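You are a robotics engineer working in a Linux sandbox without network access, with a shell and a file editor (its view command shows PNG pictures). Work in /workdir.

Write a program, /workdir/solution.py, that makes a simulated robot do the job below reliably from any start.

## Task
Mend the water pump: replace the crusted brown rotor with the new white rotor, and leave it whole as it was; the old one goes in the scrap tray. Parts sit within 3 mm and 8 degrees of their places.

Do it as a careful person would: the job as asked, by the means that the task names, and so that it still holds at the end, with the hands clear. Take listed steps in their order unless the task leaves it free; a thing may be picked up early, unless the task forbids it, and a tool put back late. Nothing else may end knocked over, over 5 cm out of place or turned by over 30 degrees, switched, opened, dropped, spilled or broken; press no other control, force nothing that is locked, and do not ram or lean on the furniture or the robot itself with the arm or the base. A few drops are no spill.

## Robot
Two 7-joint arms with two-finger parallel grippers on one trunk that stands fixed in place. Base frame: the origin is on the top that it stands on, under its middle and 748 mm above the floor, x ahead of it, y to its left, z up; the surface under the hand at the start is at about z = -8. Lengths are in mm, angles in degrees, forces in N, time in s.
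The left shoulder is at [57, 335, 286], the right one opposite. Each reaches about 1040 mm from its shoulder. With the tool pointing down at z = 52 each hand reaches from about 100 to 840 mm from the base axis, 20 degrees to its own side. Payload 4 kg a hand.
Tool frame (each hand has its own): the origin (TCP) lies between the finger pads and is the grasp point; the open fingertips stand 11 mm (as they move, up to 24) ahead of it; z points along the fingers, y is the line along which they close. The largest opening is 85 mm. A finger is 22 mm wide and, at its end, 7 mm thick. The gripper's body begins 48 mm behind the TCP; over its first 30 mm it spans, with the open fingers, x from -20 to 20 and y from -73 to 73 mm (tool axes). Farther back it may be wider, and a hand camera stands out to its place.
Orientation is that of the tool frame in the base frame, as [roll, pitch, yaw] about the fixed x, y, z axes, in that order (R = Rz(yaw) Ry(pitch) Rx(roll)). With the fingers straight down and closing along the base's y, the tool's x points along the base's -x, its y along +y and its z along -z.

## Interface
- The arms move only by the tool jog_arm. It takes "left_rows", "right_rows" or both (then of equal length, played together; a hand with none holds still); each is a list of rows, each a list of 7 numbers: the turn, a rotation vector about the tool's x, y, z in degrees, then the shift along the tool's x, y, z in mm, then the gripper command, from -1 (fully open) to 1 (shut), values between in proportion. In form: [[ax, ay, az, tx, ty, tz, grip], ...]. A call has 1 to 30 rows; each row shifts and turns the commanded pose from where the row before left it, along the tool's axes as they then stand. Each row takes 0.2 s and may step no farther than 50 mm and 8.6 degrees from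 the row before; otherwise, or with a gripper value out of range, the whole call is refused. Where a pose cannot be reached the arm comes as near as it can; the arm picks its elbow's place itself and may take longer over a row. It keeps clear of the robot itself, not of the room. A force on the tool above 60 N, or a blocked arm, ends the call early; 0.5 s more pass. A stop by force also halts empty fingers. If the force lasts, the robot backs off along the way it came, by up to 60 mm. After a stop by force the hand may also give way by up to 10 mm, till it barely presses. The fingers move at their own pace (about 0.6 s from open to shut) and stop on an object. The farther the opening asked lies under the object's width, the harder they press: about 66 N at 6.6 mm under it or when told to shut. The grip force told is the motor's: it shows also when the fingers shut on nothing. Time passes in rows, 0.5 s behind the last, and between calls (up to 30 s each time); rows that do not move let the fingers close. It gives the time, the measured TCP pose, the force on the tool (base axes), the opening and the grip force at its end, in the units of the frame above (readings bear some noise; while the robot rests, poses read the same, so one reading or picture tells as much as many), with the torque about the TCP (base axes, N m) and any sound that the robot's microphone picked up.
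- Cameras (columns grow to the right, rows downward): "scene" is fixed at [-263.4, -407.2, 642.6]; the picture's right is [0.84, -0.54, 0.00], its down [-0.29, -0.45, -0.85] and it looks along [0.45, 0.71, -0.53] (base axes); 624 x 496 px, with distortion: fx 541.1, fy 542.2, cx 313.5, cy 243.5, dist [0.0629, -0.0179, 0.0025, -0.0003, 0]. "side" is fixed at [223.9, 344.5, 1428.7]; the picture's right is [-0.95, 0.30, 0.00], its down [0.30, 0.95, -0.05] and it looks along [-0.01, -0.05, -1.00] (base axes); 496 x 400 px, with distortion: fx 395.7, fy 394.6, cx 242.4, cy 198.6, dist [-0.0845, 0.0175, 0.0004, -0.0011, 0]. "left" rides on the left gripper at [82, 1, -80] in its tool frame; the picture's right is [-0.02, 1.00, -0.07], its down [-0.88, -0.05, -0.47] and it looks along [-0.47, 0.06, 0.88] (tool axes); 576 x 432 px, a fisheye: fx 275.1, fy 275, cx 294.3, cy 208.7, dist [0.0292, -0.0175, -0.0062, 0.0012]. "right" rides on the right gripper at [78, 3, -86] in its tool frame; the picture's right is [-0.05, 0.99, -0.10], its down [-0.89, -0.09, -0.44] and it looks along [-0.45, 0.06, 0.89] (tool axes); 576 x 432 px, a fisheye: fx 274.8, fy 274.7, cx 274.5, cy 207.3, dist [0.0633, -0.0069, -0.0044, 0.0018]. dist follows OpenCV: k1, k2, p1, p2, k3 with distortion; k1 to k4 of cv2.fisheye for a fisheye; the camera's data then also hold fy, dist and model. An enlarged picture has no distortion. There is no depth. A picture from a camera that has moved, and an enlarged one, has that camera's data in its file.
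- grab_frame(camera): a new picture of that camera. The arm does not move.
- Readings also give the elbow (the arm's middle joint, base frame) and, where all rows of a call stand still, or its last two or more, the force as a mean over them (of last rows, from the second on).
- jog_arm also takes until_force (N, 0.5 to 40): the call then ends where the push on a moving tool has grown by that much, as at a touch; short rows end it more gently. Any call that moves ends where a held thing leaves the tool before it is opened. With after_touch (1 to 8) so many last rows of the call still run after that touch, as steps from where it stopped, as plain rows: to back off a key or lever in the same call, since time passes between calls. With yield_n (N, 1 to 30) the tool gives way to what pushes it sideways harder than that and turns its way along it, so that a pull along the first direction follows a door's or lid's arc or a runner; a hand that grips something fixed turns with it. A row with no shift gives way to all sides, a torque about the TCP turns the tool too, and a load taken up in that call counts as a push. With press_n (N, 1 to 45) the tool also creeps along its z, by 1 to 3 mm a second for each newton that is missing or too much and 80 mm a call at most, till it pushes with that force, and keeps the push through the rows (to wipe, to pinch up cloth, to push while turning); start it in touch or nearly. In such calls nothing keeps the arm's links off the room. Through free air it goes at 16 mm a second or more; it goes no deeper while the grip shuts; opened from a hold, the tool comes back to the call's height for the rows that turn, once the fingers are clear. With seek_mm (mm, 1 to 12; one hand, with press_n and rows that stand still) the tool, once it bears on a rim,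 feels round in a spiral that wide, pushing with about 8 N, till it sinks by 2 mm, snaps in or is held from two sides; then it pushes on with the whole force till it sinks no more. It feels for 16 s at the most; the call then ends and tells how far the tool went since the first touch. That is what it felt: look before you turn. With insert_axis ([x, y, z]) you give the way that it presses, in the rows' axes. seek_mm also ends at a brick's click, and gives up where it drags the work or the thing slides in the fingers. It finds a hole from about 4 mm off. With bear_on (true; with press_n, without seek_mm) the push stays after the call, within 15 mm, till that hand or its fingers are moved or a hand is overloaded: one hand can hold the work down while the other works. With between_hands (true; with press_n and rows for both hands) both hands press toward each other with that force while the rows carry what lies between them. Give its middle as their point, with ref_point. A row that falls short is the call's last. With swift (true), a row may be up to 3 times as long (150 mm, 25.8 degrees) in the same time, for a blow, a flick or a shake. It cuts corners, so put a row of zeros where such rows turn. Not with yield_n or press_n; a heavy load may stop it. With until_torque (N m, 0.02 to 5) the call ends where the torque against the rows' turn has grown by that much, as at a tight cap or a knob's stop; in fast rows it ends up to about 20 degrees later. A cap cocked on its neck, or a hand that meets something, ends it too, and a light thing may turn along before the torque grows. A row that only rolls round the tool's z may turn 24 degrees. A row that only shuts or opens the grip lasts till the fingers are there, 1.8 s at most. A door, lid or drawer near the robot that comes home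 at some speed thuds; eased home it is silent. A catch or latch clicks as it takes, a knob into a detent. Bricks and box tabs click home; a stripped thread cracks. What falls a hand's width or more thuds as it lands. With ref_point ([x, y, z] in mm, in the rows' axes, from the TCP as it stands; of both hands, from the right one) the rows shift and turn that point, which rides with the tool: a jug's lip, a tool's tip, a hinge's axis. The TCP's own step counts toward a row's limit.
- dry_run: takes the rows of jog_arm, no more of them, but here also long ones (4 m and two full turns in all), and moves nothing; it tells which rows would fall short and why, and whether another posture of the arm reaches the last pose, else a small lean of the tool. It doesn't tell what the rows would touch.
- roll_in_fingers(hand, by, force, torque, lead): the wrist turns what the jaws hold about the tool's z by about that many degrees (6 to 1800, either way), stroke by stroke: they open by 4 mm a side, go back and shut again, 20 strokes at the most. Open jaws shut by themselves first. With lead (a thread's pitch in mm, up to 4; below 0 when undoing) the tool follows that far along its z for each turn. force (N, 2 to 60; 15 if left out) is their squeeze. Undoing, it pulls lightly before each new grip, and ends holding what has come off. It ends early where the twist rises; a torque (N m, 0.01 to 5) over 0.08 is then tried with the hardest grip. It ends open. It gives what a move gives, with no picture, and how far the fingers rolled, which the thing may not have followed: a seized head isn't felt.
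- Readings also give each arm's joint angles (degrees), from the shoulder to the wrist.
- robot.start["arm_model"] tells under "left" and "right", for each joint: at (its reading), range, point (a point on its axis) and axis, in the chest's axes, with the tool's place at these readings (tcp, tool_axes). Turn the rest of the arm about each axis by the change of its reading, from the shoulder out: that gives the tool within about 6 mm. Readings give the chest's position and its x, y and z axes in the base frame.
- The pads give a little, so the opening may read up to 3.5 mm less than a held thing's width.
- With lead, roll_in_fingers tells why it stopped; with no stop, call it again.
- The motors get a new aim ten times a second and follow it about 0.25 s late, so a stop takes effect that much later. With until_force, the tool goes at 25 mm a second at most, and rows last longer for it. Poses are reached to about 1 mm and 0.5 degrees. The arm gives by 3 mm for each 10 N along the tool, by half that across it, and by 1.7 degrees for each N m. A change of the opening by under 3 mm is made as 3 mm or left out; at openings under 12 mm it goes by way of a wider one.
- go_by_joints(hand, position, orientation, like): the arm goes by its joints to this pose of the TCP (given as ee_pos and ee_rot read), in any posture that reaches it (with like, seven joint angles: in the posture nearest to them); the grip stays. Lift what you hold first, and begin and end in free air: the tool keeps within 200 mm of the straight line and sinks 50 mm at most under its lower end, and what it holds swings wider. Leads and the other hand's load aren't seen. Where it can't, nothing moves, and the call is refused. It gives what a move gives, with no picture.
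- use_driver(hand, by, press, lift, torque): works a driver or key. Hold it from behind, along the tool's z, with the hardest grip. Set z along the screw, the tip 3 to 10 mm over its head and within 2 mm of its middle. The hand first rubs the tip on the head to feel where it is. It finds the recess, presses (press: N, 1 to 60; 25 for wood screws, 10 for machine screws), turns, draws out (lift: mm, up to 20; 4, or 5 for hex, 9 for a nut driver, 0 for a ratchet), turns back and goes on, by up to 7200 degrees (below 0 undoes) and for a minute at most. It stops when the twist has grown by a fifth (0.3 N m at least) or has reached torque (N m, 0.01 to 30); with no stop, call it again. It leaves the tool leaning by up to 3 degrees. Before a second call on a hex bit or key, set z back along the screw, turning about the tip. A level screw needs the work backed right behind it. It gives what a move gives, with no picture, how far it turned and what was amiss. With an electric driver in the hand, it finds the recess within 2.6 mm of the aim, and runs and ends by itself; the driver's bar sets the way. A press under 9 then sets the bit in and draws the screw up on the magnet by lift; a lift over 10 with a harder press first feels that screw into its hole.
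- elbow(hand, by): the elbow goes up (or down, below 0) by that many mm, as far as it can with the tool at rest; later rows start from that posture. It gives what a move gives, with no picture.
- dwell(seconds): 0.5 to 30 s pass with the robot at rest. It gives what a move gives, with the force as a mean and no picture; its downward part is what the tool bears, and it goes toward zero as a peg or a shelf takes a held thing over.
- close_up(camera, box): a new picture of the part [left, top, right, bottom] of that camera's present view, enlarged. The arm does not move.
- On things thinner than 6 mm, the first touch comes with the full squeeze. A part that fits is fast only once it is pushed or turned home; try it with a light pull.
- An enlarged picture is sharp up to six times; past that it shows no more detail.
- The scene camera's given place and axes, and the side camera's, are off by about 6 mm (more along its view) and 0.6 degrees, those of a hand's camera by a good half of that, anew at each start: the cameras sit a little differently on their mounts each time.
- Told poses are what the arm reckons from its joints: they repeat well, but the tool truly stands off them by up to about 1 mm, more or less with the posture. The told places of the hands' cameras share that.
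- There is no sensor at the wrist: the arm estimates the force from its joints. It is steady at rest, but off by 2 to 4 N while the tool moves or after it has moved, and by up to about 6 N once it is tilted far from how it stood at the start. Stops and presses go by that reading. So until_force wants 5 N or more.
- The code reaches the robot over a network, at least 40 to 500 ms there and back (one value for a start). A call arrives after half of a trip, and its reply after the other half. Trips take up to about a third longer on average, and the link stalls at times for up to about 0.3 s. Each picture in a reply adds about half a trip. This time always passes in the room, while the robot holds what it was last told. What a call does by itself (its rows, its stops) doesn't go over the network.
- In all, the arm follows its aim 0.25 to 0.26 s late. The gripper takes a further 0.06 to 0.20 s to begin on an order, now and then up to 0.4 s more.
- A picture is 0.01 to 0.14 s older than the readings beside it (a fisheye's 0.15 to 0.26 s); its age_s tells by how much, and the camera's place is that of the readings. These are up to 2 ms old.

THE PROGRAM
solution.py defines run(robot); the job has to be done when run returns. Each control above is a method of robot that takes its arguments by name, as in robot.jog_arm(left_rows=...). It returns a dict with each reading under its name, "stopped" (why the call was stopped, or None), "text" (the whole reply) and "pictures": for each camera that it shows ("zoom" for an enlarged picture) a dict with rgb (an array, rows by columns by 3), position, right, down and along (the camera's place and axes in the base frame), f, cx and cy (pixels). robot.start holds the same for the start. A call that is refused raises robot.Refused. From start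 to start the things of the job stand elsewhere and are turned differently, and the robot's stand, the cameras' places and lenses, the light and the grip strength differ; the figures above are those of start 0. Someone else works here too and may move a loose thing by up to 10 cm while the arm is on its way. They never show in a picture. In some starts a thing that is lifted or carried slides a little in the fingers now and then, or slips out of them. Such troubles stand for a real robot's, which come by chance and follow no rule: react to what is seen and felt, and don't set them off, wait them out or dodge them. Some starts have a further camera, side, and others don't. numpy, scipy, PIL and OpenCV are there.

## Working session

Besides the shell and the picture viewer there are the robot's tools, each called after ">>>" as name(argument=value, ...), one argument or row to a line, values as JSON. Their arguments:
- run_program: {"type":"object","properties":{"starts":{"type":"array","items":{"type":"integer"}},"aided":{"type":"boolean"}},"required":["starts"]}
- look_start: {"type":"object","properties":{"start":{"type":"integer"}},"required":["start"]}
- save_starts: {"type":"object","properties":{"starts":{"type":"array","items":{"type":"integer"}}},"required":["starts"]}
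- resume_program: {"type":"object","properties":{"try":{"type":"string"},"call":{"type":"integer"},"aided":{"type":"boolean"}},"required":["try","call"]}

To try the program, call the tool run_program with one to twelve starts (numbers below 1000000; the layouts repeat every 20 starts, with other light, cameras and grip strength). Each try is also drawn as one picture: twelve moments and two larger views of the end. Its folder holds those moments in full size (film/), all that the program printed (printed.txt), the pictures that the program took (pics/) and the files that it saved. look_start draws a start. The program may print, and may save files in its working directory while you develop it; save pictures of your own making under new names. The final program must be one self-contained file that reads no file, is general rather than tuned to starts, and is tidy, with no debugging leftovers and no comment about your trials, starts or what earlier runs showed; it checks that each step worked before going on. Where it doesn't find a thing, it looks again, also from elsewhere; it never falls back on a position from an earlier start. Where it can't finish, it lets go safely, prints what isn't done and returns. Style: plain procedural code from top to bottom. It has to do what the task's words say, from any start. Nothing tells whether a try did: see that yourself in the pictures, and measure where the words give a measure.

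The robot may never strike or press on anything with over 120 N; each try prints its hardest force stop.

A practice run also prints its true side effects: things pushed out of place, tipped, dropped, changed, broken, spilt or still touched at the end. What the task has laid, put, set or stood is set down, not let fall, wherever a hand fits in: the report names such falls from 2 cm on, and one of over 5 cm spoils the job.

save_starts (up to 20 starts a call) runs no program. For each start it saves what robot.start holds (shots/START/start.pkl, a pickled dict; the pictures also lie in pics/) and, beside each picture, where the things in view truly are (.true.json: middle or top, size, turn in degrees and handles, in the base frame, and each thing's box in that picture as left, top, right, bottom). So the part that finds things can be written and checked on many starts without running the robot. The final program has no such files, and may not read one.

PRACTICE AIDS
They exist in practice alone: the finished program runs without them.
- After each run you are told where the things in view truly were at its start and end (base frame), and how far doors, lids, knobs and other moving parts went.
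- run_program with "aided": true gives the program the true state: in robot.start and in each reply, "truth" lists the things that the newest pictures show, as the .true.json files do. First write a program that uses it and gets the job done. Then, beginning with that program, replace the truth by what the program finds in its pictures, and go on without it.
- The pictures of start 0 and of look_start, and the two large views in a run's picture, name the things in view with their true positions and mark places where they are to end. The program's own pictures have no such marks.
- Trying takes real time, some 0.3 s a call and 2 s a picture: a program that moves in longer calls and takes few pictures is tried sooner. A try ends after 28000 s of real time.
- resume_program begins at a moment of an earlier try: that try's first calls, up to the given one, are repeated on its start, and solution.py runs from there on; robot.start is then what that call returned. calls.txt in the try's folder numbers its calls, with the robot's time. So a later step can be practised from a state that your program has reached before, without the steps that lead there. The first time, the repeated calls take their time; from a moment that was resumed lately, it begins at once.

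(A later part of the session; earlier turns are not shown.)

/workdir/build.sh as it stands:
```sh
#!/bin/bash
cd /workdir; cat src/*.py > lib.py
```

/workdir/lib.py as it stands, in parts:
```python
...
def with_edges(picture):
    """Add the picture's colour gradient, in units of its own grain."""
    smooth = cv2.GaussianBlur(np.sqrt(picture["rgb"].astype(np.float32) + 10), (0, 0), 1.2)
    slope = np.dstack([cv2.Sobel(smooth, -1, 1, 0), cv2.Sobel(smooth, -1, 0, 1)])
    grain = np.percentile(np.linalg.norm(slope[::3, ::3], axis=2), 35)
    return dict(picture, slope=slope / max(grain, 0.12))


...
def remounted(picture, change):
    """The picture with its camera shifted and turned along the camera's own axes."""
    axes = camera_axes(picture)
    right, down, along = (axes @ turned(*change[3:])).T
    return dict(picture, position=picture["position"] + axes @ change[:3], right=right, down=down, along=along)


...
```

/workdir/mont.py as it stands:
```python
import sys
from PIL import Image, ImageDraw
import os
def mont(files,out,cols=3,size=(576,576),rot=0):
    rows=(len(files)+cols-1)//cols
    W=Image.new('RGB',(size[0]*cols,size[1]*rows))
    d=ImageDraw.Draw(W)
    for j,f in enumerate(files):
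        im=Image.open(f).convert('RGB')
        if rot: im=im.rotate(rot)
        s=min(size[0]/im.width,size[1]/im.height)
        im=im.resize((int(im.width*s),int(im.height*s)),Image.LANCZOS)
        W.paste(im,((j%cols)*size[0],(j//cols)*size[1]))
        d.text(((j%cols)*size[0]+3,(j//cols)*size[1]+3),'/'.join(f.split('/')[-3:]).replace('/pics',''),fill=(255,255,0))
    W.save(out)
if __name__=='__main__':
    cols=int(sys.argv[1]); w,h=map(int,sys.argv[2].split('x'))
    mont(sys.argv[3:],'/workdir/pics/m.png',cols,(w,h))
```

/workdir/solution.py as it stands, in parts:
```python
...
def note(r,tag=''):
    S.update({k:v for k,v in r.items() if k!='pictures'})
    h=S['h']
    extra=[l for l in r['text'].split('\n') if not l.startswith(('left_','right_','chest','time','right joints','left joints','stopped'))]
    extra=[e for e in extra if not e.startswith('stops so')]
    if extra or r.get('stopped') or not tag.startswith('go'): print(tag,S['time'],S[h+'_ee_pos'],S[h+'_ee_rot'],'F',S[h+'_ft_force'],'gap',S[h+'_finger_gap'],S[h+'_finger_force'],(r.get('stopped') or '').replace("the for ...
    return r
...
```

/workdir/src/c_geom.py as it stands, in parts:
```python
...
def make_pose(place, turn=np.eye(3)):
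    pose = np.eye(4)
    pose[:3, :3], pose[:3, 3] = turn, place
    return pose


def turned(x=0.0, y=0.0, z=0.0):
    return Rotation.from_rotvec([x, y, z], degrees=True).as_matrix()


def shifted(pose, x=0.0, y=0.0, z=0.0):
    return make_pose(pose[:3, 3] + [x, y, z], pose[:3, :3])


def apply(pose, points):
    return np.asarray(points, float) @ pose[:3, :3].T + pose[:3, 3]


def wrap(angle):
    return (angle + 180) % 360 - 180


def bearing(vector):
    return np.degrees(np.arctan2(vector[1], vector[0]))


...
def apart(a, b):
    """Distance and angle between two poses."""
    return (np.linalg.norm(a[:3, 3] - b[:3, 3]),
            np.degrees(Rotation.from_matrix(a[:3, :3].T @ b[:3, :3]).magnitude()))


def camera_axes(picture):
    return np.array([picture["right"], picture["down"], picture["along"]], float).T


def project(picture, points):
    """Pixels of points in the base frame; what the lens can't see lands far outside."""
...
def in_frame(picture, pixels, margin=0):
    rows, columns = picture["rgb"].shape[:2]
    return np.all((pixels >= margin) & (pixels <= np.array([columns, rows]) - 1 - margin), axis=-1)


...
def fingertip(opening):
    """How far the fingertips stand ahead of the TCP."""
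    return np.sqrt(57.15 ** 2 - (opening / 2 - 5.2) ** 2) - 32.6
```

View /workdir/pics/m.png

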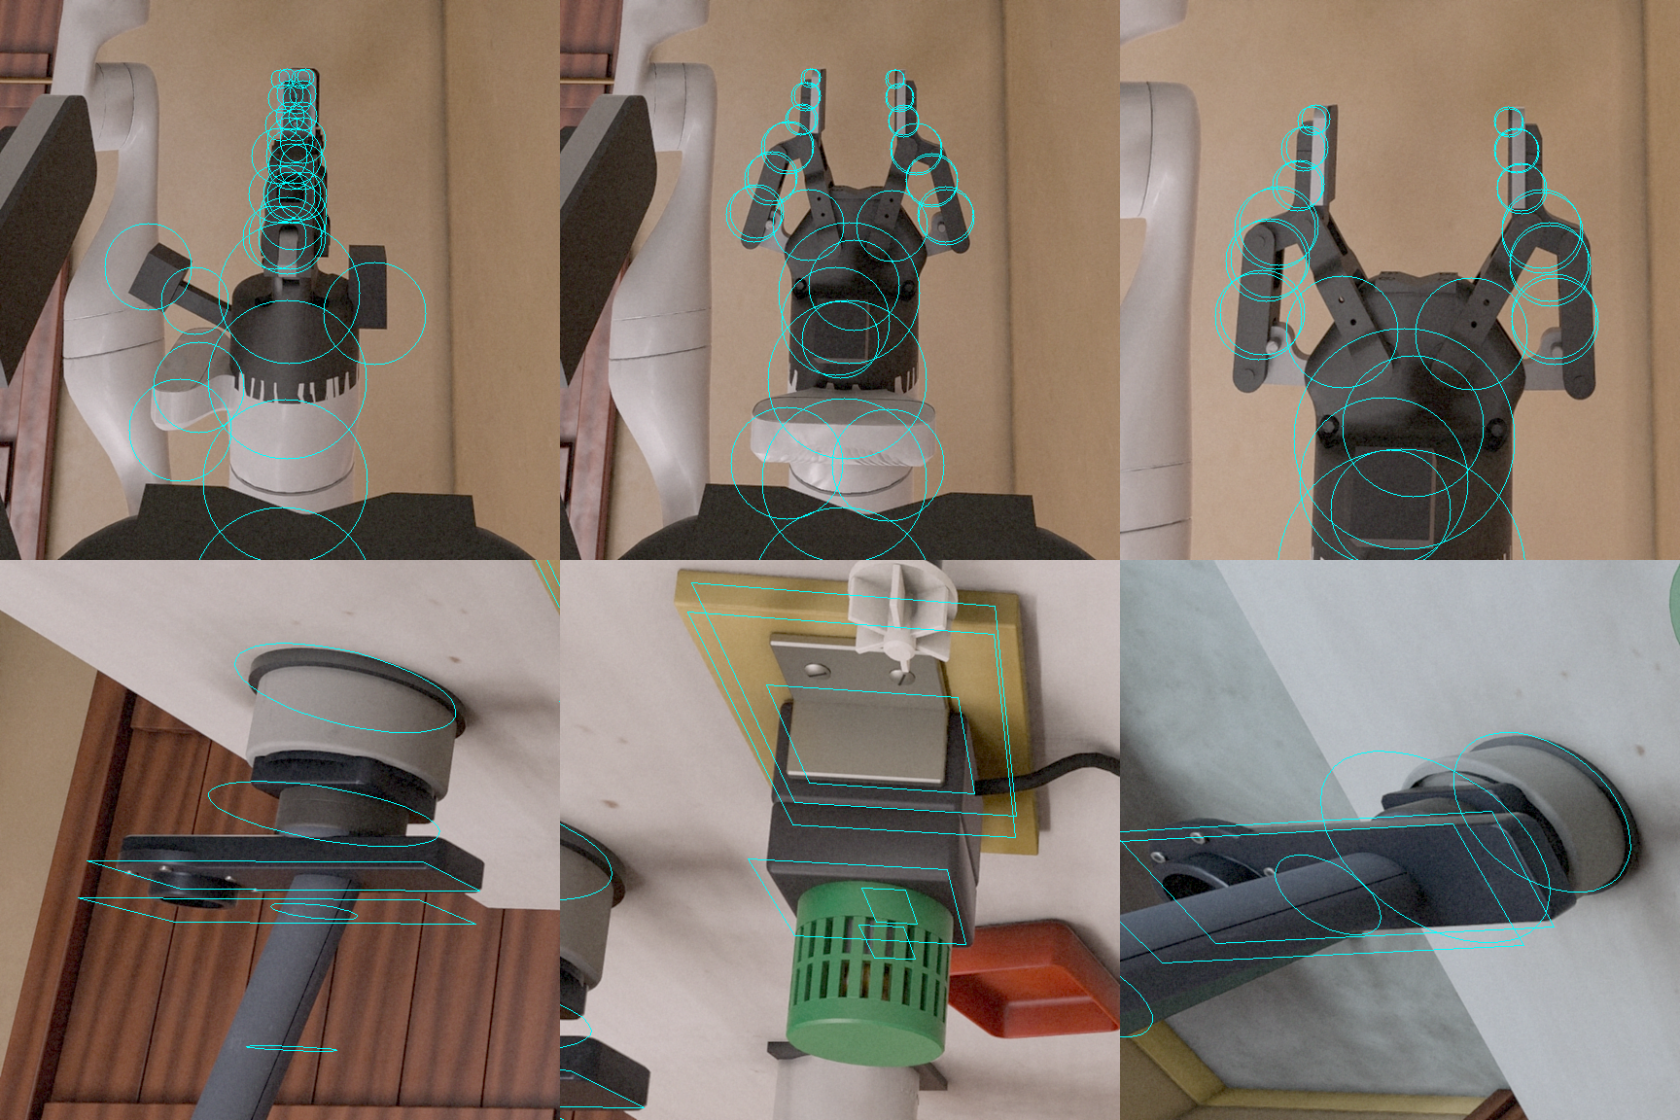

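```bash
cd /workdir && cat > src/a_head.py <<'EOF'
"""Mend the water pump: swap its crusted rotor for the new one and close it again.

Lengths are in mm and angles in degrees. A pose is a 4 x 4 matrix in the base frame;
a part's own frame has its origin in the middle of its foot and z along its axis.
"""
import itertools
from types import SimpleNamespace

import cv2
import numpy as np
from scipy import ndimage
from scipy.spatial.transform import Rotation

EOF
cat > src/b_parts.py <<'EOF'
# The parts. tubes: (inner radius, outer radius, bottom, top); rims: (radius, height) of sharp edges;
# vanes: (length, half thickness, bottom, top); width: between the pads; tips: the fingertips' height over
# the foot in a grip from above; seat: the foot's height over the table in the whole pump; guide: how far
# above its seat the part can first meet the pump.
ROTOR = dict(tubes=[(0, 9.1, 0.6, 29.2), (0, 14, 29.2, 32), (0, 4, 32, 47)],
             rims=[(8.6, 0), (14, 29.2), (14, 32), (4, 47), (3, 48)], vanes=(13.7, 0.9, 32, 43.8),
             height=48, radius=14, width=25, tips=34.5, seat=50, guide=33)
PARTS = {
    "strainer": dict(tubes=[(23, 26, 0.5, 45), (0, 26, 45, 47)], rims=[(25.5, 0), (23, 0), (26, 47), (25, 48)],
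                     height=48, radius=26, width=52, tips=17, seat=74, guide=44),
    "filter ring": dict(tubes=[(10, 21, 0, 18)], rims=[(21, 0), (21, 18), (10, 0), (10, 18)],
                        height=18, radius=21, width=42, tips=3.5, seat=99, guide=16),
    "chamber cover": dict(tubes=[(19.5, 22, 0, 19), (6, 22, 19, 21), (6, 9, 21, 36)],
                          rims=[(22, 0), (19.5, 0), (22, 21), (9, 21), (9, 36), (6, 36)],
                          height=36, radius=22, width=44, tips=4, seat=78, guide=21),
    "old rotor": ROTOR,
    "new rotor": ROTOR,
}
LAYERS = ("strainer", "filter ring", "chamber cover")

# Upright blocks: (x, y, yaw, half length, half width, rounding, height over the table).
PUMP_BLOCKS = [(0, 0, 0, 68, 48, 0, 12), (0, 0, 0, 36, 32, 0, 74), (46, 0, 0, 18, 9, 0, 66), (0, 0, 0, 0, 0, 23, 83)]
ROBOT_BLOCKS = [(0, 0, 0, 0, 0, 57, 80), (-8, 0, 0, 88, 30, 0, 118), (0, 0, 0, 0, 0, 22, 1200)]

HANDS = ("left", "right")
UPPER_ARM, FOREARM, HAND_LENGTH = 421, 314.4, 309.5
LOOSE_HEIGHT = 62

# The map of the table top: rows run along x, columns along y.
CELL, MAP_CORNER = 2.0, np.array([-160.0, -840.0])
MAP = MAP_CORNER + CELL * np.dstack(np.mgrid[:400, :840])


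class Mishap(Exception):
    """A step did not go as planned."""


EOF
cat >> src/c_geom.py <<'EOF'
def pointing_down(place, yaw, lean=0.0):
    """A tool pose; its camera lies toward yaw, and a lean above 0 raises the camera."""
    return make_pose(place, turned(z=yaw) @ turned(x=180) @ turned(y=lean))


def yaw_and_swing(pose):
    """A tool's orientation as a turn about the vertical and a swing away from pointing down."""
    turn = pose[:3, :3] @ turned(x=180)
    _, _, z, w = Rotation.from_matrix(turn).as_quat()
    yaw = wrap(2 * np.degrees(np.arctan2(z, w)))
    return yaw, Rotation.from_matrix(turned(z=-yaw) @ turn).as_rotvec(degrees=True)


def between(start, end, step=35.0, long_way=False):
    """Tool poses on the straight way from start to end, each one row from the last."""
    (yaw, swing), (end_yaw, end_swing) = yaw_and_swing(start), yaw_and_swing(end)
    turn = wrap(end_yaw - yaw)
    turn -= long_way * np.copysign(360, turn)
    way = end[:3, 3] - start[:3, 3]
    count = int(max(np.linalg.norm(way) / step, (abs(turn) + np.linalg.norm(end_swing - swing)) / 8)) + 1
    return [make_pose(start[:3, 3] + s * way,
                      turned(z=yaw + s * turn) @ turned(*(swing + s * (end_swing - swing))) @ turned(x=180))
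            for s in np.arange(1, count + 1) / count]


EOF
cat > src/e_motion.py <<'EOF'
# ---------------------------------------------------------------- moving an arm

def call(job, control, **arguments):
    reply = getattr(job.robot, control)(**arguments)
    job.readings.update({name: value for name, value in reply.items() if name.startswith(HANDS)})
    job.heard += str(reply.get("heard", ""))
    return reply


def tool_pose(job, hand):
    turn = Rotation.from_euler("xyz", job.readings[hand + "_ee_rot"], degrees=True).as_matrix()
    return make_pose(job.readings[hand + "_ee_pos"], turn)


def gap(job, hand):
    return job.readings[hand + "_finger_gap"]


def rows_through(job, hand, poses):
    rows = []
    for before, after in zip([job.aim[hand]] + poses, poses):
        step = np.linalg.inv(before) @ after
        rows.append([*Rotation.from_matrix(step[:3, :3]).as_rotvec(degrees=True), *step[:3, 3],
                     np.clip(1 - 2 * job.opening[hand] / 85, -1, 1)])
    return {hand + "_rows": np.array(rows).tolist()}


def jog(job, hand, poses, **options):
    """Move through the poses; tells whether a touch that was asked for ended the move."""
    for first in range(0, len(poses), 30):
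        stretch = poses[first:first + 30]
        reply = call(job, "jog_arm", **rows_through(job, hand, stretch), **options)
        why = reply["stopped"] or ("a pose was out of reach" if "out of reach" in reply["text"] else "")
        job.aim[hand] = tool_pose(job, hand) if why or "press_n" in options else stretch[-1]
        if "left the tool" in why:
            lose(job, hand)
        if "as was asked" in why or (why and "seek_mm" in options):
            return True
        if why:
            raise Mishap(why)
    return False


def lose(job, hand):
    name = job.held.pop(hand, ("load",))[0]
    job.last_seen[name] = tool_pose(job, hand)[:2, 3]
    raise Mishap(f"the {name} left the fingers")


def move(job, hand, target, step=25.0, **options):
    return jog(job, hand, between(job.aim[hand], target, step), **options)


def settle(job, hand, target, within=0.4):
    """Correct the tool, in free air, till it reads the target."""
    for _ in range(4):
        distance, angle = apart(tool_pose(job, hand), target)
        if distance < within and angle < 0.5:
            break
        job.aim[hand] = tool_pose(job, hand)
        jog(job, hand, between(job.aim[hand], target) + [target])


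def set_opening(job, hand, opening):
    if opening != job.opening[hand]:
        job.opening[hand] = opening
        jog(job, hand, [job.aim[hand]])


def feel_down(job, hand, target, force=6):
    return move(job, hand, target, 2.0, until_force=force)


# ---------------------------------------------------------------- finding a way

def arm_posture(job, hand, poses):
    """Shoulder-to-wrist span, wrist bend and wrist roll for tool poses, with the elbow up."""
    poses = np.array(poses)
    line = poses[:, :3, 3] - HAND_LENGTH * poses[:, :3, 2] - job.shoulder[hand]
    span, out = np.linalg.norm(line, axis=1), np.linalg.norm(line[:, :2], axis=1)
    rise = np.arctan2(line[:, 2], out) + np.arccos(
        np.clip((UPPER_ARM ** 2 + span ** 2 - FOREARM ** 2) / (2 * UPPER_ARM * span), -1, 1))
    elbow = UPPER_ARM * np.c_[line[:, :2] * (np.cos(rise) / out)[:, None], np.sin(rise)]
    forearm = np.einsum("ni,nij->jn", line - elbow, poses[:, :3, :3])
    return span, np.degrees(np.arctan2(np.hypot(*forearm[:2]), forearm[2])), bearing(forearm)


def in_reach(job, hand, poses, spare=0):
    span, bend, roll = arm_posture(job, hand, poses)
    return bool(np.all((span > 250 + spare) & (span < 726 - spare) & (bend < 113) & (abs(roll) < 162 - spare))
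                and np.all(abs(np.diff(roll)) < 150))


def hand_balls(opening):
    """Balls (x, y, z, radius) that cover the hand, in the tool frame."""
    tip, half = fingertip(opening), opening / 2
    quarter = [(6, half + 4, tip - 5, 5), (4, half + 7, tip - 16, 9), (4, half + 9, tip - 30, 10),
               (4, half + 17, tip - 46, 16), (4, half / 2 + 38, -42, 16), (4, 57, -62, 17), (4, 57, -82, 15),
               (0, 25, -68, 22)]
    rest = [(0, 0, -105, 42), (0, 0, -150, 44), (0, 0, -200, 46), (0, 0, -255, 50), (0, 0, -310, 60),
            (84, 0, -92, 27), (55, 0, -110, 20), (55, 25, -160, 28), (55, -25, -160, 28), (-42, 0, -100, 28)]
    return np.array([(a * x, b * y, z, r) for x, y, z, r in quarter for a in (-1, 1) for b in (-1, 1)] + rest)


def load_balls(load):
    if not load:
        return np.zeros((0, 4))
    part = PARTS[load[0]]
    a, r = np.arange(8) * np.pi / 4, part["radius"] - 5
    points = np.vstack([np.c_[r * np.cos(a), r * np.sin(a), np.full(8, z)] for z in (5, part["height"] - 5)])
    return np.c_[apply(load[1], points), np.full(16, 7)]


def blocks(job, skip=()):
    """Everything that is known to stand on the table, as upright blocks."""
    found = list(ROBOT_BLOCKS)
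    for x, y, _ in job.shoulder.values():
        found += [(x, y, 0, 54, 54, 0, 14), (x, y, 0, 0, 0, 52, 350)]
    if job.pump is not None and "pump" not in skip:
        yaw = bearing(job.pump[:, 0])
        found += [(*apply(job.pump, [x, y, 0])[:2], yaw, *size) for x, y, _, *size in PUMP_BLOCKS]
        found += [(*job.pump[:2, 3], 0, 0, 0, PARTS[name]["radius"], PARTS[name]["seat"] + PARTS[name]["height"])
                  for name in job.fitted if name not in skip]
    if job.tray is not None and "tray" not in skip:
        x, y, yaw, length, width = job.tray
        for a, b in ((1, 0), (-1, 0), (0, 1), (0, -1)):
            middle = turned(z=yaw)[:2, :2] @ [a * (length - 3), b * (width - 3)] + [x, y]
            found.append((*middle, yaw, 3 if a else length, 3 if b else width, 0, 30))
        found.append((*job.tray, 0, 4))
    for name, pose in job.loose.items():
        if name not in skip:
            part = PARTS[name]
            middle, across = apply(pose, [0, 0, part["height"] / 2]), np.hypot(*pose[:2, 2])
            top = middle[2] - job.table + abs(pose[2, 2]) * part["height"] / 2 + across * part["radius"]
            rounding = part["radius"] * abs(pose[2, 2])
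            found.append((*middle[:2], bearing(pose[:, 2]), across * part["height"] / 2, part["radius"] - rounding,
                          rounding, top))
    return found


def beside(block, points):
    """Level distance of points from a block, below 0 inside it."""
    x, y, yaw, length, width, rounding, _ = block
    over = np.abs((points[..., :2] - [x, y]) @ turned(z=yaw)[:2, :2]) - [length, width]
    return np.linalg.norm(np.maximum(over, 0), axis=-1) + np.minimum(over.max(-1), 0) - rounding


def on_map(layer, points):
    cells = np.clip(np.rint((points[..., :2] - MAP_CORNER) / CELL).astype(int), 0, np.array(layer.shape) - 1)
    return layer[cells[..., 0], cells[..., 1]]


def ball_places(poses, balls):
    poses = np.array(poses)
    return np.einsum("nij,bj->nbi", poses[:, :3, :3], balls[:, :3]) + poses[:, None, :3, 3]


def clearance(job, poses, balls, skip=()):
    """The least room between the balls, carried by the tool through the poses, and the things on the table."""
    places = ball_places(poses, balls)
    height = places[..., 2] - job.table
    room = (height - on_map(job.relief, places)) / 1.7
    for block in blocks(job, skip):
        out, up = beside(block, places), height - block[6]
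        room = np.minimum(room, np.hypot(np.maximum(out, 0), np.maximum(up, 0)) + np.minimum(np.maximum(out, up), 0))
    return (room - balls[:, 3]).min()


def over_table(job, pose, balls):
    return (apply(pose, balls[:, :3])[:, 2] - balls[:, 3]).min() - job.table


def can_follow(job, hand, poses):
    """Whether the arm can go through the poses, by its model and then by the robot's own dry run."""
    span, bend, roll = arm_posture(job, hand, [job.aim[hand]] + poses)
    now = job.roll_sign[hand] * job.readings[hand + "_joint angles"][6]
    roll = np.degrees(np.unwrap(np.radians(roll))) + 360 * round((now - roll[0]) / 360)
    if (abs(roll).max() > max(168, abs(roll[0]) + 2) or span.min() < min(246, span[0] - 1)
            or span.max() > max(730, span[0] + 1) or bend.max() > max(115, bend[0] + 1)):
        return False
    picks = sorted(set(np.linspace(0, len(poses) - 1, 30).round().astype(int)))
    try:
        return "fall short" not in job.robot.dry_run(**rows_through(job, hand, [poses[i] for i in picks]))["text"]
    except job.robot.Refused:
        return False


def route(job, hand, target, onward=()):
    """A clear way up, across and down to the target, from which the arm can also go onward; or None."""
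    start, base = job.aim[hand], job.shoulder[hand][:2]
    balls = np.vstack([hand_balls(gap(job, hand)), load_balls(job.held.get(hand))])
    lowest = max(pose[2, 3] + max(0, LOOSE_HEIGHT - over_table(job, pose, balls)) for pose in (start, target))
    sides = [pose[:2, 3] - base for pose in (start, target)]
    outward = sum(side / np.linalg.norm(side) for side in sides)
    middle = (start[:2, 3] + target[:2, 3]) / 2
    vias = [middle, base + outward / np.linalg.norm(outward) * max(350, np.linalg.norm(sides, axis=1).mean()),
            middle + [110, 0], np.array([300, -0.15 * base[1]])]
    wanted = min(15, clearance(job, [start, target], balls) - 1)
    tail = [pose for a, b in zip([target, *onward], onward) for pose in between(a, b)]
    for via, rise, long_way in itertools.product(vias, (0, 40, 80, 150), (False, True)):
        up, down = (shifted(pose, z=lowest + rise - pose[2, 3]) for pose in (start, target))
        across = between(up, down, long_way=long_way)
        if via is not middle:
            turning = make_pose([*via, lowest + rise], across[(len(across) - 1) // 2][:3, :3])
            across = between(up, turning) + between(turning, down)
        way = between(start, up) + across + between(down, target)
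        if clearance(job, way, balls) >= wanted and can_follow(job, hand, way + tail):
            return way
    return None


def travel(job, hand, target, onward=()):
    """Go to the target if there is a way; tells whether there was."""
    way = route(job, hand, target, onward)
    if way:
        jog(job, hand, way + [target])
        settle(job, hand, target, 2.5)
    return bool(way)


def step_aside(job, hand):
    """Take a hand up and out to its own side, away from the other one's work."""
    side = np.sign(job.shoulder[hand][1])
    out = 500 if job.pump is None else np.clip(side * job.pump[1, 3] + 480, 400, 620)
    place = np.array([350, side * out, 390])
    if np.linalg.norm(tool_pose(job, hand)[:3, 3] - place) < 20:
        return
    now = yaw_and_swing(job.aim[hand])[0]
    poses = [pointing_down(place, now + turn) for turn in (0, 45, -45, 90, -90, 180)]
    if not any(in_reach(job, hand, [pose]) and travel(job, hand, pose) for pose in poses):
        raise Mishap(f"the {hand} hand can't get out of the way")


def other(hand):
    return HANDS[1 - HANDS.index(hand)]


EOF
cat > src/f_pics.py <<'EOF'
# ---------------------------------------------------------------- taking pictures

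def as_mounted(job, hand, picture):
    return dict(remounted(picture, job.mount[hand]), tool=tool_pose(job, hand), opening=gap(job, hand))


def hand_camera(job, hand, tool):
    """The data of a hand's camera with the tool at a pose."""
    lens, first_tool = job.lens[hand]
    carried = tool @ np.linalg.inv(first_tool)
    right, down, along = (carried[:3, :3] @ camera_axes(lens)).T
    return remounted(dict(lens, position=apply(carried, lens["position"]), right=right, down=down, along=along),
                     job.mount[hand])


def wide_picture(job, hand):
    return as_mounted(job, hand, call(job, "grab_frame", camera=hand)["pictures"][hand])


def close_picture(job, hand, place, radius):
    """An enlarged picture of what lies round a place, or None where that is out of view."""
    camera = hand_camera(job, hand, tool_pose(job, hand))
    pixel = project(camera, place)
    if not in_frame(camera, pixel, 6):
        return None
    half = max(radius * camera["f"] / np.linalg.norm(place - camera["position"]), 36)
    size = camera["rgb"].shape[1::-1]
    box = np.clip([pixel - half, pixel + half], 0, size).astype(int).ravel().tolist()
    return with_edges(as_mounted(job, hand, call(job, "close_up", camera=hand, box=box)["pictures"]["zoom"]))


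EOF
cat > src/y_begin.py <<'EOF'
def begin(robot):
    """All that the program keeps in mind while it works."""
    job = SimpleNamespace(robot=robot, readings=dict(robot.start), heard="", aim={}, opening={}, lens={}, mount={},
                          shoulder={}, roll_sign={}, held={}, loose={}, last_seen={}, seats={}, pump=None, tray=None,
                          fitted=[*LAYERS, "old rotor"], table=-5.0, seen=np.zeros(MAP.shape[:2], bool),
                          clutter=np.zeros(MAP.shape[:2], bool), relief=np.full(MAP.shape[:2], -200.0))
    chest = make_pose(robot.start["chest position"], np.array(robot.start["chest axes"]).T)
    for hand in HANDS:
        arm = robot.start["arm_model"][hand]
        job.aim[hand], job.opening[hand], job.mount[hand] = tool_pose(job, hand), 85, np.zeros(6)
        job.shoulder[hand] = apply(chest, [*arm["point"][0][:2], arm["point"][1][2]])
        job.roll_sign[hand] = -np.sign(np.dot(arm["axis"][6], arm["tool_axes"][2]))
        job.lens[hand] = robot.start["pictures"].get(hand) or wide_picture(job, hand), job.aim[hand]
    return job


EOF
./build.sh; cat lib.py > solution.py; cat >> solution.py <<'EOF'
import pickle
def run(robot):
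    job=begin(robot); out=[]
    for hand,place,yaw in [('left',(330,520,380),180),('right',(270,-40,350),180),('right',(280,150,350),200),('right',(380,-200,350),150),('left',(180,580,350),-90)]:
        ok=travel(job,hand,pointing_down(place,yaw))
        print(hand,place,ok,job.readings[hand+'_joint angles'],[float(np.round(a[0])) for a in arm_posture(job,hand,[tool_pose(job,hand)])])
        out.append(wide_picture(job,hand))
    pickle.dump((out,job.shoulder),open('survey.pkl','wb'))
EOF
```

```text
(no output)
```

>>> run_program(
  starts=[40,44,45,48,49,51,52,53,54,58],
)

```text
start 40: the program ran to its end; ended at 19 s after 16 calls; force stops 0; side effects: none; picture: runs/008_start40/film.png
truly, at the start (base frame, mm): new white rotor middle [86.0, 566.0, 16.0], turned 37.0 degrees; filter ring middle [244.0, 227.0, 100.0], turned -83.0 degrees; chamber cover middle [244.0, 227.0, 88.0], turned -83.0 degrees; strainer middle [244.0, 227.0, 90.0], turned -83.0 degrees; pump scrap top [319.0, -64.0, -4.0], turned -98.0 degrees; scrap tray middle [319.0, -64.0, 5.0], turned -98.0 degrees; pump leaflet middle [556.0, 346.0, 130.0], turned -78.0 degrees; rotor rest middle [243.0, 513.0, 0.0], turned -77.0 degrees
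truly, at the end (base frame, mm): new white rotor middle [86.0, 566.0, 16.0], turned 37.0 degrees; filter ring middle [244.0, 227.0, 100.0], turned -83.0 degrees; chamber cover middle [244.0, 227.0, 88.0], turned -83.0 degrees; strainer middle [244.0, 227.0, 90.0], turned -83.0 degrees; pump scrap top [319.0, -64.0, -4.0], turned -98.0 degrees; rotor rest middle [243.0, 513.0, 0.0], turned -77.0 degrees; scrap tray middle [319.0, -64.0, 5.0], turned -98.0 degrees
left (330, 520, 380) True [-2.1, 1.4, 34.6, 91.9, -0.8, 86.8, -143.2] [521.0, 87.0, 145.0]
right (270, -40, 350) True [48.8, 6.6, -5.8, 91.6, 0.7, 81.9, 125.4] [518.0, 82.0, 126.0]
right (280, 150, 350) True [60.4, 31.2, -9.9, 56.9, 5.0, 92.4, 131.2] [648.0, 92.0, 135.0]
right (380, -200, 350) True [27.2, 4.3, 5.8, 94.1, -0.5, 81.4, 128.8] [508.0, 81.0, 128.0]
left (180, 580, 350) True [22.8, -21.5, 63.1, 104.3, 19.1, 86.1, 127.1] [466.0, 82.0, -154.0]

start 44: the program ran to its end; ended at 12 s after 23 calls; force stops 0; side effects: none; picture: runs/008_start44/film.png
truly, at the start (base frame, mm): new white rotor middle [260.0, 73.0, 15.0], turned -145.0 degrees; filter ring middle [254.0, -65.0, 99.0], turned -75.0 degrees; chamber cover middle [254.0, -65.0, 87.0], turned -75.0 degrees; strainer middle [254.0, -65.0, 89.0], turned -75.0 degrees; pump scrap top [204.0, -301.0, -6.0], turned -105.0 degrees; pump leaflet middle [550.0, -61.0, 128.0], turned -60.0 degrees; scrap tray middle [204.0, -301.0, 4.0], turned -105.0 degrees
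truly, at the end (base frame, mm): new white rotor middle [260.0, 73.0, 15.0], turned -145.0 degrees; filter ring middle [254.0, -65.0, 99.0], turned -75.0 degrees; chamber cover middle [254.0, -65.0, 87.0], turned -75.0 degrees; strainer middle [254.0, -65.0, 89.0], turned -75.0 degrees; pump scrap top [204.0, -301.0, -6.0], turned -105.0 degrees; pump leaflet middle [550.0, -61.0, 128.0], turned -60.0 degrees; scrap tray middle [204.0, -301.0, 4.0], turned -105.0 degrees
left (330, 520, 380) False [27.0, 24.4, -13.3, 64.9, 5.4, 91.2, 141.0] [622.0, 91.0, -145.0]
right (270, -40, 350) True [169.7, -16.6, 100.0, 93.2, 16.4, 84.1, 108.9] [518.0, 82.0, 126.0]
right (280, 150, 350) False [169.7, -16.6, 100.0, 93.2, 16.4, 84.1, 108.9] [518.0, 82.0, 126.0]
right (380, -200, 350) True [132.5, -12.6, 99.0, 95.4, 12.6, 82.7, 115.0] [508.0, 81.0, 128.0]
left (180, 580, 350) True [-16.9, -7.8, 41.7, 103.9, 5.2, 81.9, 147.6] [466.0, 82.0, -155.0]

start 45: the program ran to its end; ended at 21 s after 16 calls; force stops 0; side effects: none; picture: runs/008_start45/film.png
truly, at the start (base frame, mm): new white rotor middle [153.0, 148.0, 21.0], turned -27.0 degrees; filter ring middle [220.0, 191.0, 105.0], turned -79.0 degrees; chamber cover middle [220.0, 191.0, 93.0], turned -79.0 degrees; strainer middle [220.0, 191.0, 95.0], turned -79.0 degrees; pump scrap top [173.0, -35.0, 1.0], turned -48.0 degrees; pump leaflet middle [476.0, 222.0, 139.0], turned -69.0 degrees; scrap tray middle [173.0, -35.0, 11.0], turned -48.0 degrees
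truly, at the end (base frame, mm): new white rotor middle [153.0, 148.0, 21.0], turned -27.0 degrees; filter ring middle [220.0, 191.0, 105.0], turned -79.0 degrees; chamber cover middle [220.0, 191.0, 93.0], turned -79.0 degrees; strainer middle [220.0, 191.0, 95.0], turned -79.0 degrees; pump scrap top [173.0, -35.0, 1.0], turned -48.0 degrees; rotor rest middle [102.0, 484.0, 5.0], turned -132.0 degrees; scrap tray middle [173.0, -35.0, 11.0], turned -48.0 degrees
left (330, 520, 380) True [-6.2, 1.6, 30.4, 91.7, -0.8, 86.9, -143.3] [521.0, 87.0, 145.0]
right (270, -40, 350) True [46.9, 6.7, -8.0, 91.4, 0.9, 81.9, 125.1] [518.0, 82.0, 126.0]
right (280, 150, 350) True [59.0, 31.3, -12.6, 57.1, 6.5, 92.3, 130.4] [647.0, 92.0, 135.0]
right (380, -200, 350) True [27.2, 4.5, 5.7, 94.0, -0.3, 81.5, 128.5] [508.0, 81.0, 128.0]
left (180, 580, 350) True [13.3, -16.3, 60.7, 104.4, 14.0, 83.9, 134.9] [465.0, 82.0, -155.0]

start 48: the program ran to its end; ended at 22 s after 16 calls; force stops 0; side effects: none; picture: runs/008_start48/film.png
truly, at the start (base frame, mm): new white rotor middle [148.0, 251.0, 22.0], turned 31.0 degrees; filter ring middle [212.0, 263.0, 106.0], turned -82.0 degrees; chamber cover middle [212.0, 263.0, 94.0], turned -82.0 degrees; strainer middle [212.0, 263.0, 96.0], turned -82.0 degrees; pump scrap top [136.0, -65.0, 1.0], turned -122.0 degrees; pump leaflet middle [448.0, 355.0, 140.0], turned -74.0 degrees; scrap tray middle [136.0, -65.0, 11.0], turned -122.0 degrees
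truly, at the end (base frame, mm): new white rotor middle [148.0, 251.0, 22.0], turned 31.0 degrees; filter ring middle [212.0, 263.0, 106.0], turned -82.0 degrees; chamber cover middle [212.0, 263.0, 94.0], turned -82.0 degrees; strainer middle [212.0, 263.0, 96.0], turned -82.0 degrees; pump scrap top [136.0, -65.0, 1.0], turned -122.0 degrees; rotor rest middle [112.0, 583.0, 6.0], turned -42.0 degrees; pump leaflet middle [448.0, 355.0, 140.0], turned -74.0 degrees; scrap tray middle [136.0, -65.0, 11.0], turned -122.0 degrees
left (330, 520, 380) True [-7.2, 1.7, 29.5, 91.7, -0.8, 86.9, -143.1] [522.0, 87.0, 145.0]
right (270, -40, 350) True [49.2, 6.6, -5.3, 91.5, 0.6, 81.9, 125.5] [518.0, 82.0, 126.0]
right (280, 150, 350) True [60.3, 31.1, -10.0, 57.0, 5.0, 92.3, 131.6] [647.0, 92.0, 135.0]
right (380, -200, 350) True [29.2, 4.5, 8.0, 93.9, -0.7, 81.7, 128.8] [509.0, 82.0, 128.0]
left (180, 580, 350) True [9.7, -14.7, 59.3, 104.4, 12.4, 83.4, 137.3] [465.0, 82.0, -155.0]

start 49: the program ran to its end; ended at 19 s after 10 calls; force stops 0; side effects: none; picture: runs/008_start49/film.png
truly, at the start (base frame, mm): new white rotor middle [261.0, 63.0, 16.0], turned 61.0 degrees; filter ring middle [167.0, -94.0, 101.0], turned -77.0 degrees; chamber cover middle [167.0, -94.0, 89.0], turned -77.0 degrees; strainer middle [167.0, -94.0, 91.0], turned -77.0 degrees; pump scrap top [243.0, -393.0, -4.0], turned -135.0 degrees; pump leaflet middle [482.0, -113.0, 133.0], turned -70.0 degrees; scrap tray middle [243.0, -393.0, 6.0], turned -135.0 degrees
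truly, at the end (base frame, mm): new white rotor middle [261.0, 63.0, 16.0], turned 61.0 degrees; chamber cover middle [167.0, -94.0, 89.0], turned -77.0 degrees; strainer middle [167.0, -94.0, 91.0], turned -77.0 degrees; pump scrap top [243.0, -393.0, -4.0], turned -135.0 degrees; pump leaflet middle [482.0, -113.0, 133.0], turned -70.0 degrees; scrap tray middle [243.0, -393.0, 6.0], turned -135.0 degrees
left (330, 520, 380) False [51.8, 27.3, -0.9, 60.7, 0.4, 92.0, 127.5] [637.0, 92.0, -128.0]
right (270, -40, 350) False [16.1, 17.4, 51.4, 92.0, -13.9, 77.2, -142.9] [522.0, 75.0, -158.0]
right (280, 150, 350) False [16.1, 17.4, 51.4, 92.0, -13.9, 77.2, -142.9] [522.0, 75.0, -158.0]
right (380, -200, 350) True [22.7, 4.8, 0.8, 93.6, 0.0, 81.8, 128.1] [510.0, 82.0, 128.0]
left (180, 580, 350) True [23.8, -21.8, 63.6, 104.3, 19.4, 86.2, 126.5] [466.0, 82.0, -154.0]

start 51: the program ran to its end; ended at 18 s after 10 calls; force stops 0; side effects: none; picture: runs/008_start51/film.png
truly, at the start (base frame, mm): new white rotor middle [235.0, -76.0, 22.0], turned 156.0 degrees; chamber cover middle [250.0, -278.0, 94.0], turned -81.0 degrees; strainer middle [250.0, -278.0, 96.0], turned -81.0 degrees; pump scrap top [279.0, -564.0, 2.0], turned -108.0 degrees; pump leaflet middle [465.0, -182.0, 140.0], turned -65.0 degrees; scrap tray middle [279.0, -564.0, 12.0], turned -108.0 degrees; rotor rest middle [226.0, 55.0, 6.0], turned -137.0 degrees
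truly, at the end (base frame, mm): new white rotor middle [235.0, -76.0, 22.0], turned 156.0 degrees; strainer middle [250.0, -278.0, 96.0], turned -81.0 degrees; pump scrap top [279.0, -564.0, 2.0], turned -108.0 degrees; pump leaflet middle [465.0, -182.0, 140.0], turned -65.0 degrees
left (330, 520, 380) False [45.1, 36.9, -1.7, 49.8, 1.0, 93.3, 133.6] [668.0, 93.0, -134.0]
right (270, -40, 350) False [25.1, 15.2, 60.6, 84.1, -13.2, 88.3, -145.0] [557.0, 86.0, -160.0]
right (280, 150, 350) False [25.1, 15.2, 60.6, 84.1, -13.2, 88.3, -145.0] [557.0, 86.0, -160.0]
right (380, -200, 350) True [30.2, 4.5, 8.9, 93.9, -0.6, 81.8, 128.8] [509.0, 82.0, 128.0]
left (180, 580, 350) True [10.6, -14.8, 59.8, 104.2, 12.8, 83.7, 136.8] [466.0, 82.0, -154.0]

start 52: the program ran to its end; ended at 14 s after 13 calls; force stops 0; side effects: none; picture: runs/008_start52/film.png
truly, at the start (base frame, mm): new white rotor middle [113.0, 168.0, 16.0], turned 178.0 degrees; filter ring middle [185.0, 130.0, 100.0], turned -76.0 degrees; chamber cover middle [185.0, 130.0, 88.0], turned -76.0 degrees; strainer middle [185.0, 130.0, 90.0], turned -76.0 degrees; pump scrap top [256.0, -206.0, -4.0], turned -85.0 degrees; pump leaflet middle [492.0, 253.0, 124.0], turned -80.0 degrees; scrap tray middle [256.0, -206.0, 5.0], turned -85.0 degrees
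truly, at the end (base frame, mm): new white rotor middle [113.0, 168.0, 16.0], turned 178.0 degrees; filter ring middle [185.0, 130.0, 100.0], turned -76.0 degrees; chamber cover middle [185.0, 130.0, 88.0], turned -76.0 degrees; strainer middle [185.0, 130.0, 90.0], turned -76.0 degrees; pump scrap top [256.0, -206.0, -4.0], turned -85.0 degrees; scrap tray middle [256.0, -206.0, 5.0], turned -85.0 degrees; rotor rest middle [59.0, 483.0, 0.0], turned -126.0 degrees
left (330, 520, 380) False [109.7, -36.0, 73.4, 94.7, 34.6, 95.7, 144.0] [511.0, 82.0, 174.0]
right (270, -40, 350) True [51.7, 6.4, -2.4, 91.7, 0.2, 81.8, 126.0] [517.0, 82.0, 126.0]
right (280, 150, 350) True [61.8, 30.9, -6.9, 57.2, 3.5, 92.1, 132.1] [647.0, 92.0, 134.0]
right (380, -200, 350) True [29.7, 4.4, 8.6, 94.0, -0.7, 81.6, 128.9] [509.0, 82.0, 128.0]
left (180, 580, 350) True [43.2, -39.1, 58.4, 104.3, 32.8, 97.4, 103.2] [465.0, 82.0, -154.0]

start 53: the program ran to its end; ended at 25 s after 16 calls; force stops 0; side effects: none; picture: runs/008_start53/film.png
truly, at the start (base frame, mm): new white rotor middle [85.0, 223.0, 21.0], turned 78.0 degrees; filter ring middle [165.0, 140.0, 106.0], turned -76.0 degrees; chamber cover middle [165.0, 140.0, 94.0], turned -76.0 degrees; strainer middle [165.0, 140.0, 96.0], turned -76.0 degrees; pump scrap top [182.0, -52.0, 1.0], turned -90.0 degrees; pump leaflet middle [410.0, 312.0, 124.0], turned -61.0 degrees; scrap tray middle [182.0, -52.0, 11.0], turned -90.0 degrees; rotor rest middle [114.0, 490.0, 5.0], turned -127.0 degrees
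truly, at the end (base frame, mm): new white rotor middle [85.0, 223.0, 21.0], turned 78.0 degrees; strainer middle [165.0, 140.0, 96.0], turned -76.0 degrees; pump scrap top [182.0, -52.0, 1.0], turned -90.0 degrees; rotor rest middle [114.0, 490.0, 5.0], turned -127.0 degrees; scrap tray middle [182.0, -52.0, 11.0], turned -90.0 degrees; pump leaflet middle [410.0, 312.0, 124.0], turned -61.0 degrees
left (330, 520, 380) True [-9.8, 1.8, 26.9, 91.3, -0.9, 87.2, -143.2] [523.0, 87.0, 145.0]
right (270, -40, 350) True [55.3, 6.2, 1.7, 91.9, -0.2, 81.8, 126.3] [517.0, 82.0, 126.0]
right (280, 150, 350) True [63.8, 30.8, -3.0, 57.0, 1.6, 92.4, 133.6] [647.0, 92.0, 134.0]
right (380, -200, 350) True [35.2, 4.3, 14.4, 94.2, -1.0, 81.6, 129.4] [508.0, 81.0, 128.0]
left (180, 580, 350) True [3.4, -12.2, 56.1, 104.2, 10.1, 82.8, 140.7] [466.0, 82.0, -154.0]

start 54: the program crashed; ended at 18 s after 9 calls; force stops 0; side effects: none; picture: runs/008_start54/film.png
truly, at the start (base frame, mm): new white rotor middle [16.0, 144.0, 18.0], turned 104.0 degrees; filter ring middle [241.0, -169.0, 102.0], turned -54.0 degrees; chamber cover middle [241.0, -169.0, 90.0], turned -54.0 degrees; strainer middle [241.0, -169.0, 92.0], turned -54.0 degrees; pump scrap top [353.0, -383.0, -2.0], turned -77.0 degrees; pump leaflet middle [531.0, -63.0, 127.0], turned -46.0 degrees; scrap tray middle [353.0, -383.0, 8.0], turned -77.0 degrees
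truly, at the end (base frame, mm): new white rotor middle [16.0, 144.0, 18.0], turned 104.0 degrees; filter ring middle [241.0, -169.0, 102.0], turned -54.0 degrees; chamber cover middle [241.0, -169.0, 90.0], turned -54.0 degrees; strainer middle [241.0, -169.0, 92.0], turned -54.0 degrees; pump scrap top [353.0, -383.0, -2.0], turned -77.0 degrees; pump leaflet middle [531.0, -63.0, 127.0], turned -46.0 degrees; scrap tray middle [353.0, -383.0, 8.0], turned -77.0 degrees
left (330, 520, 380) False [26.7, 41.8, -19.4, 49.8, 12.8, 90.1, 138.6] [667.0, 89.0, -145.0]
right (270, -40, 350) False [-30.9, 20.6, 13.1, 80.5, -4.7, 79.4, -135.9] [567.0, 79.0, -140.0]
right (280, 150, 350) False [-30.9, 20.6, 13.1, 80.5, -4.7, 79.4, -135.9] [567.0, 79.0, -140.0]
right (380, -200, 350) True [-14.2, 7.2, -41.1, 92.8, 4.8, 81.7, 122.7] [508.0, 82.0, 128.0]
Traceback (most recent call last):
  File "solution.py", line 617, in run
    ok=travel(job,hand,pointing_down(place,yaw))
  File "solution.py", line 544, in travel
    jog(job, hand, way + [target])
    ~~~^^^^^^^^^^^^^^^^^^^^^^^^^^^
  File "solution.py", line 368, in jog
    raise Mishap(why)
<run_path>.Mishap: stopped in row 9 (left hand): the arm was blocked (upper arm on something outside); the commanded pose is now the measured one

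start 58: the program ran to its end; ended at 14 s after 13 calls; force stops 0; side effects: none; picture: runs/008_start58/film.png
truly, at the start (base frame, mm): 
truly, at the end (base frame, mm): 
left (330, 520, 380) False [115.7, -40.2, 75.7, 98.8, 38.9, 92.2, 137.7] [492.0, 76.0, 177.0]
right (270, -40, 350) True [43.0, 6.8, -12.4, 91.5, 1.5, 81.8, 124.5] [517.0, 82.0, 126.0]
right (280, 150, 350) True [57.1, 31.5, -16.5, 57.1, 8.6, 92.3, 129.0] [646.0, 92.0, 135.0]
right (380, -200, 350) True [21.4, 4.6, -0.5, 93.8, 0.1, 81.5, 128.3] [508.0, 81.0, 128.0]
left (180, 580, 350) True [45.6, -41.6, 57.0, 104.3, 34.3, 99.5, 99.8] [465.0, 82.0, -154.0]
```

```bash
cd /workdir && ls runs/008_start54/film | tr '\n' ' '; python3 mont.py 3 560x440 $(ls runs/008_start54/film/*.png | tail -3) runs/008_start54/pics/000_side.png shots/14/pics/000_side.png shots/34/pics/000_side.png
```

```text
00_0s.png 01_0s.png 02_9s.png 03_9s.png 04_9s.png 05_9s.png 06_14s.png 07_14s.png 08_14s.png 09_14s.png 10_18s.png 11_18s.png 
```

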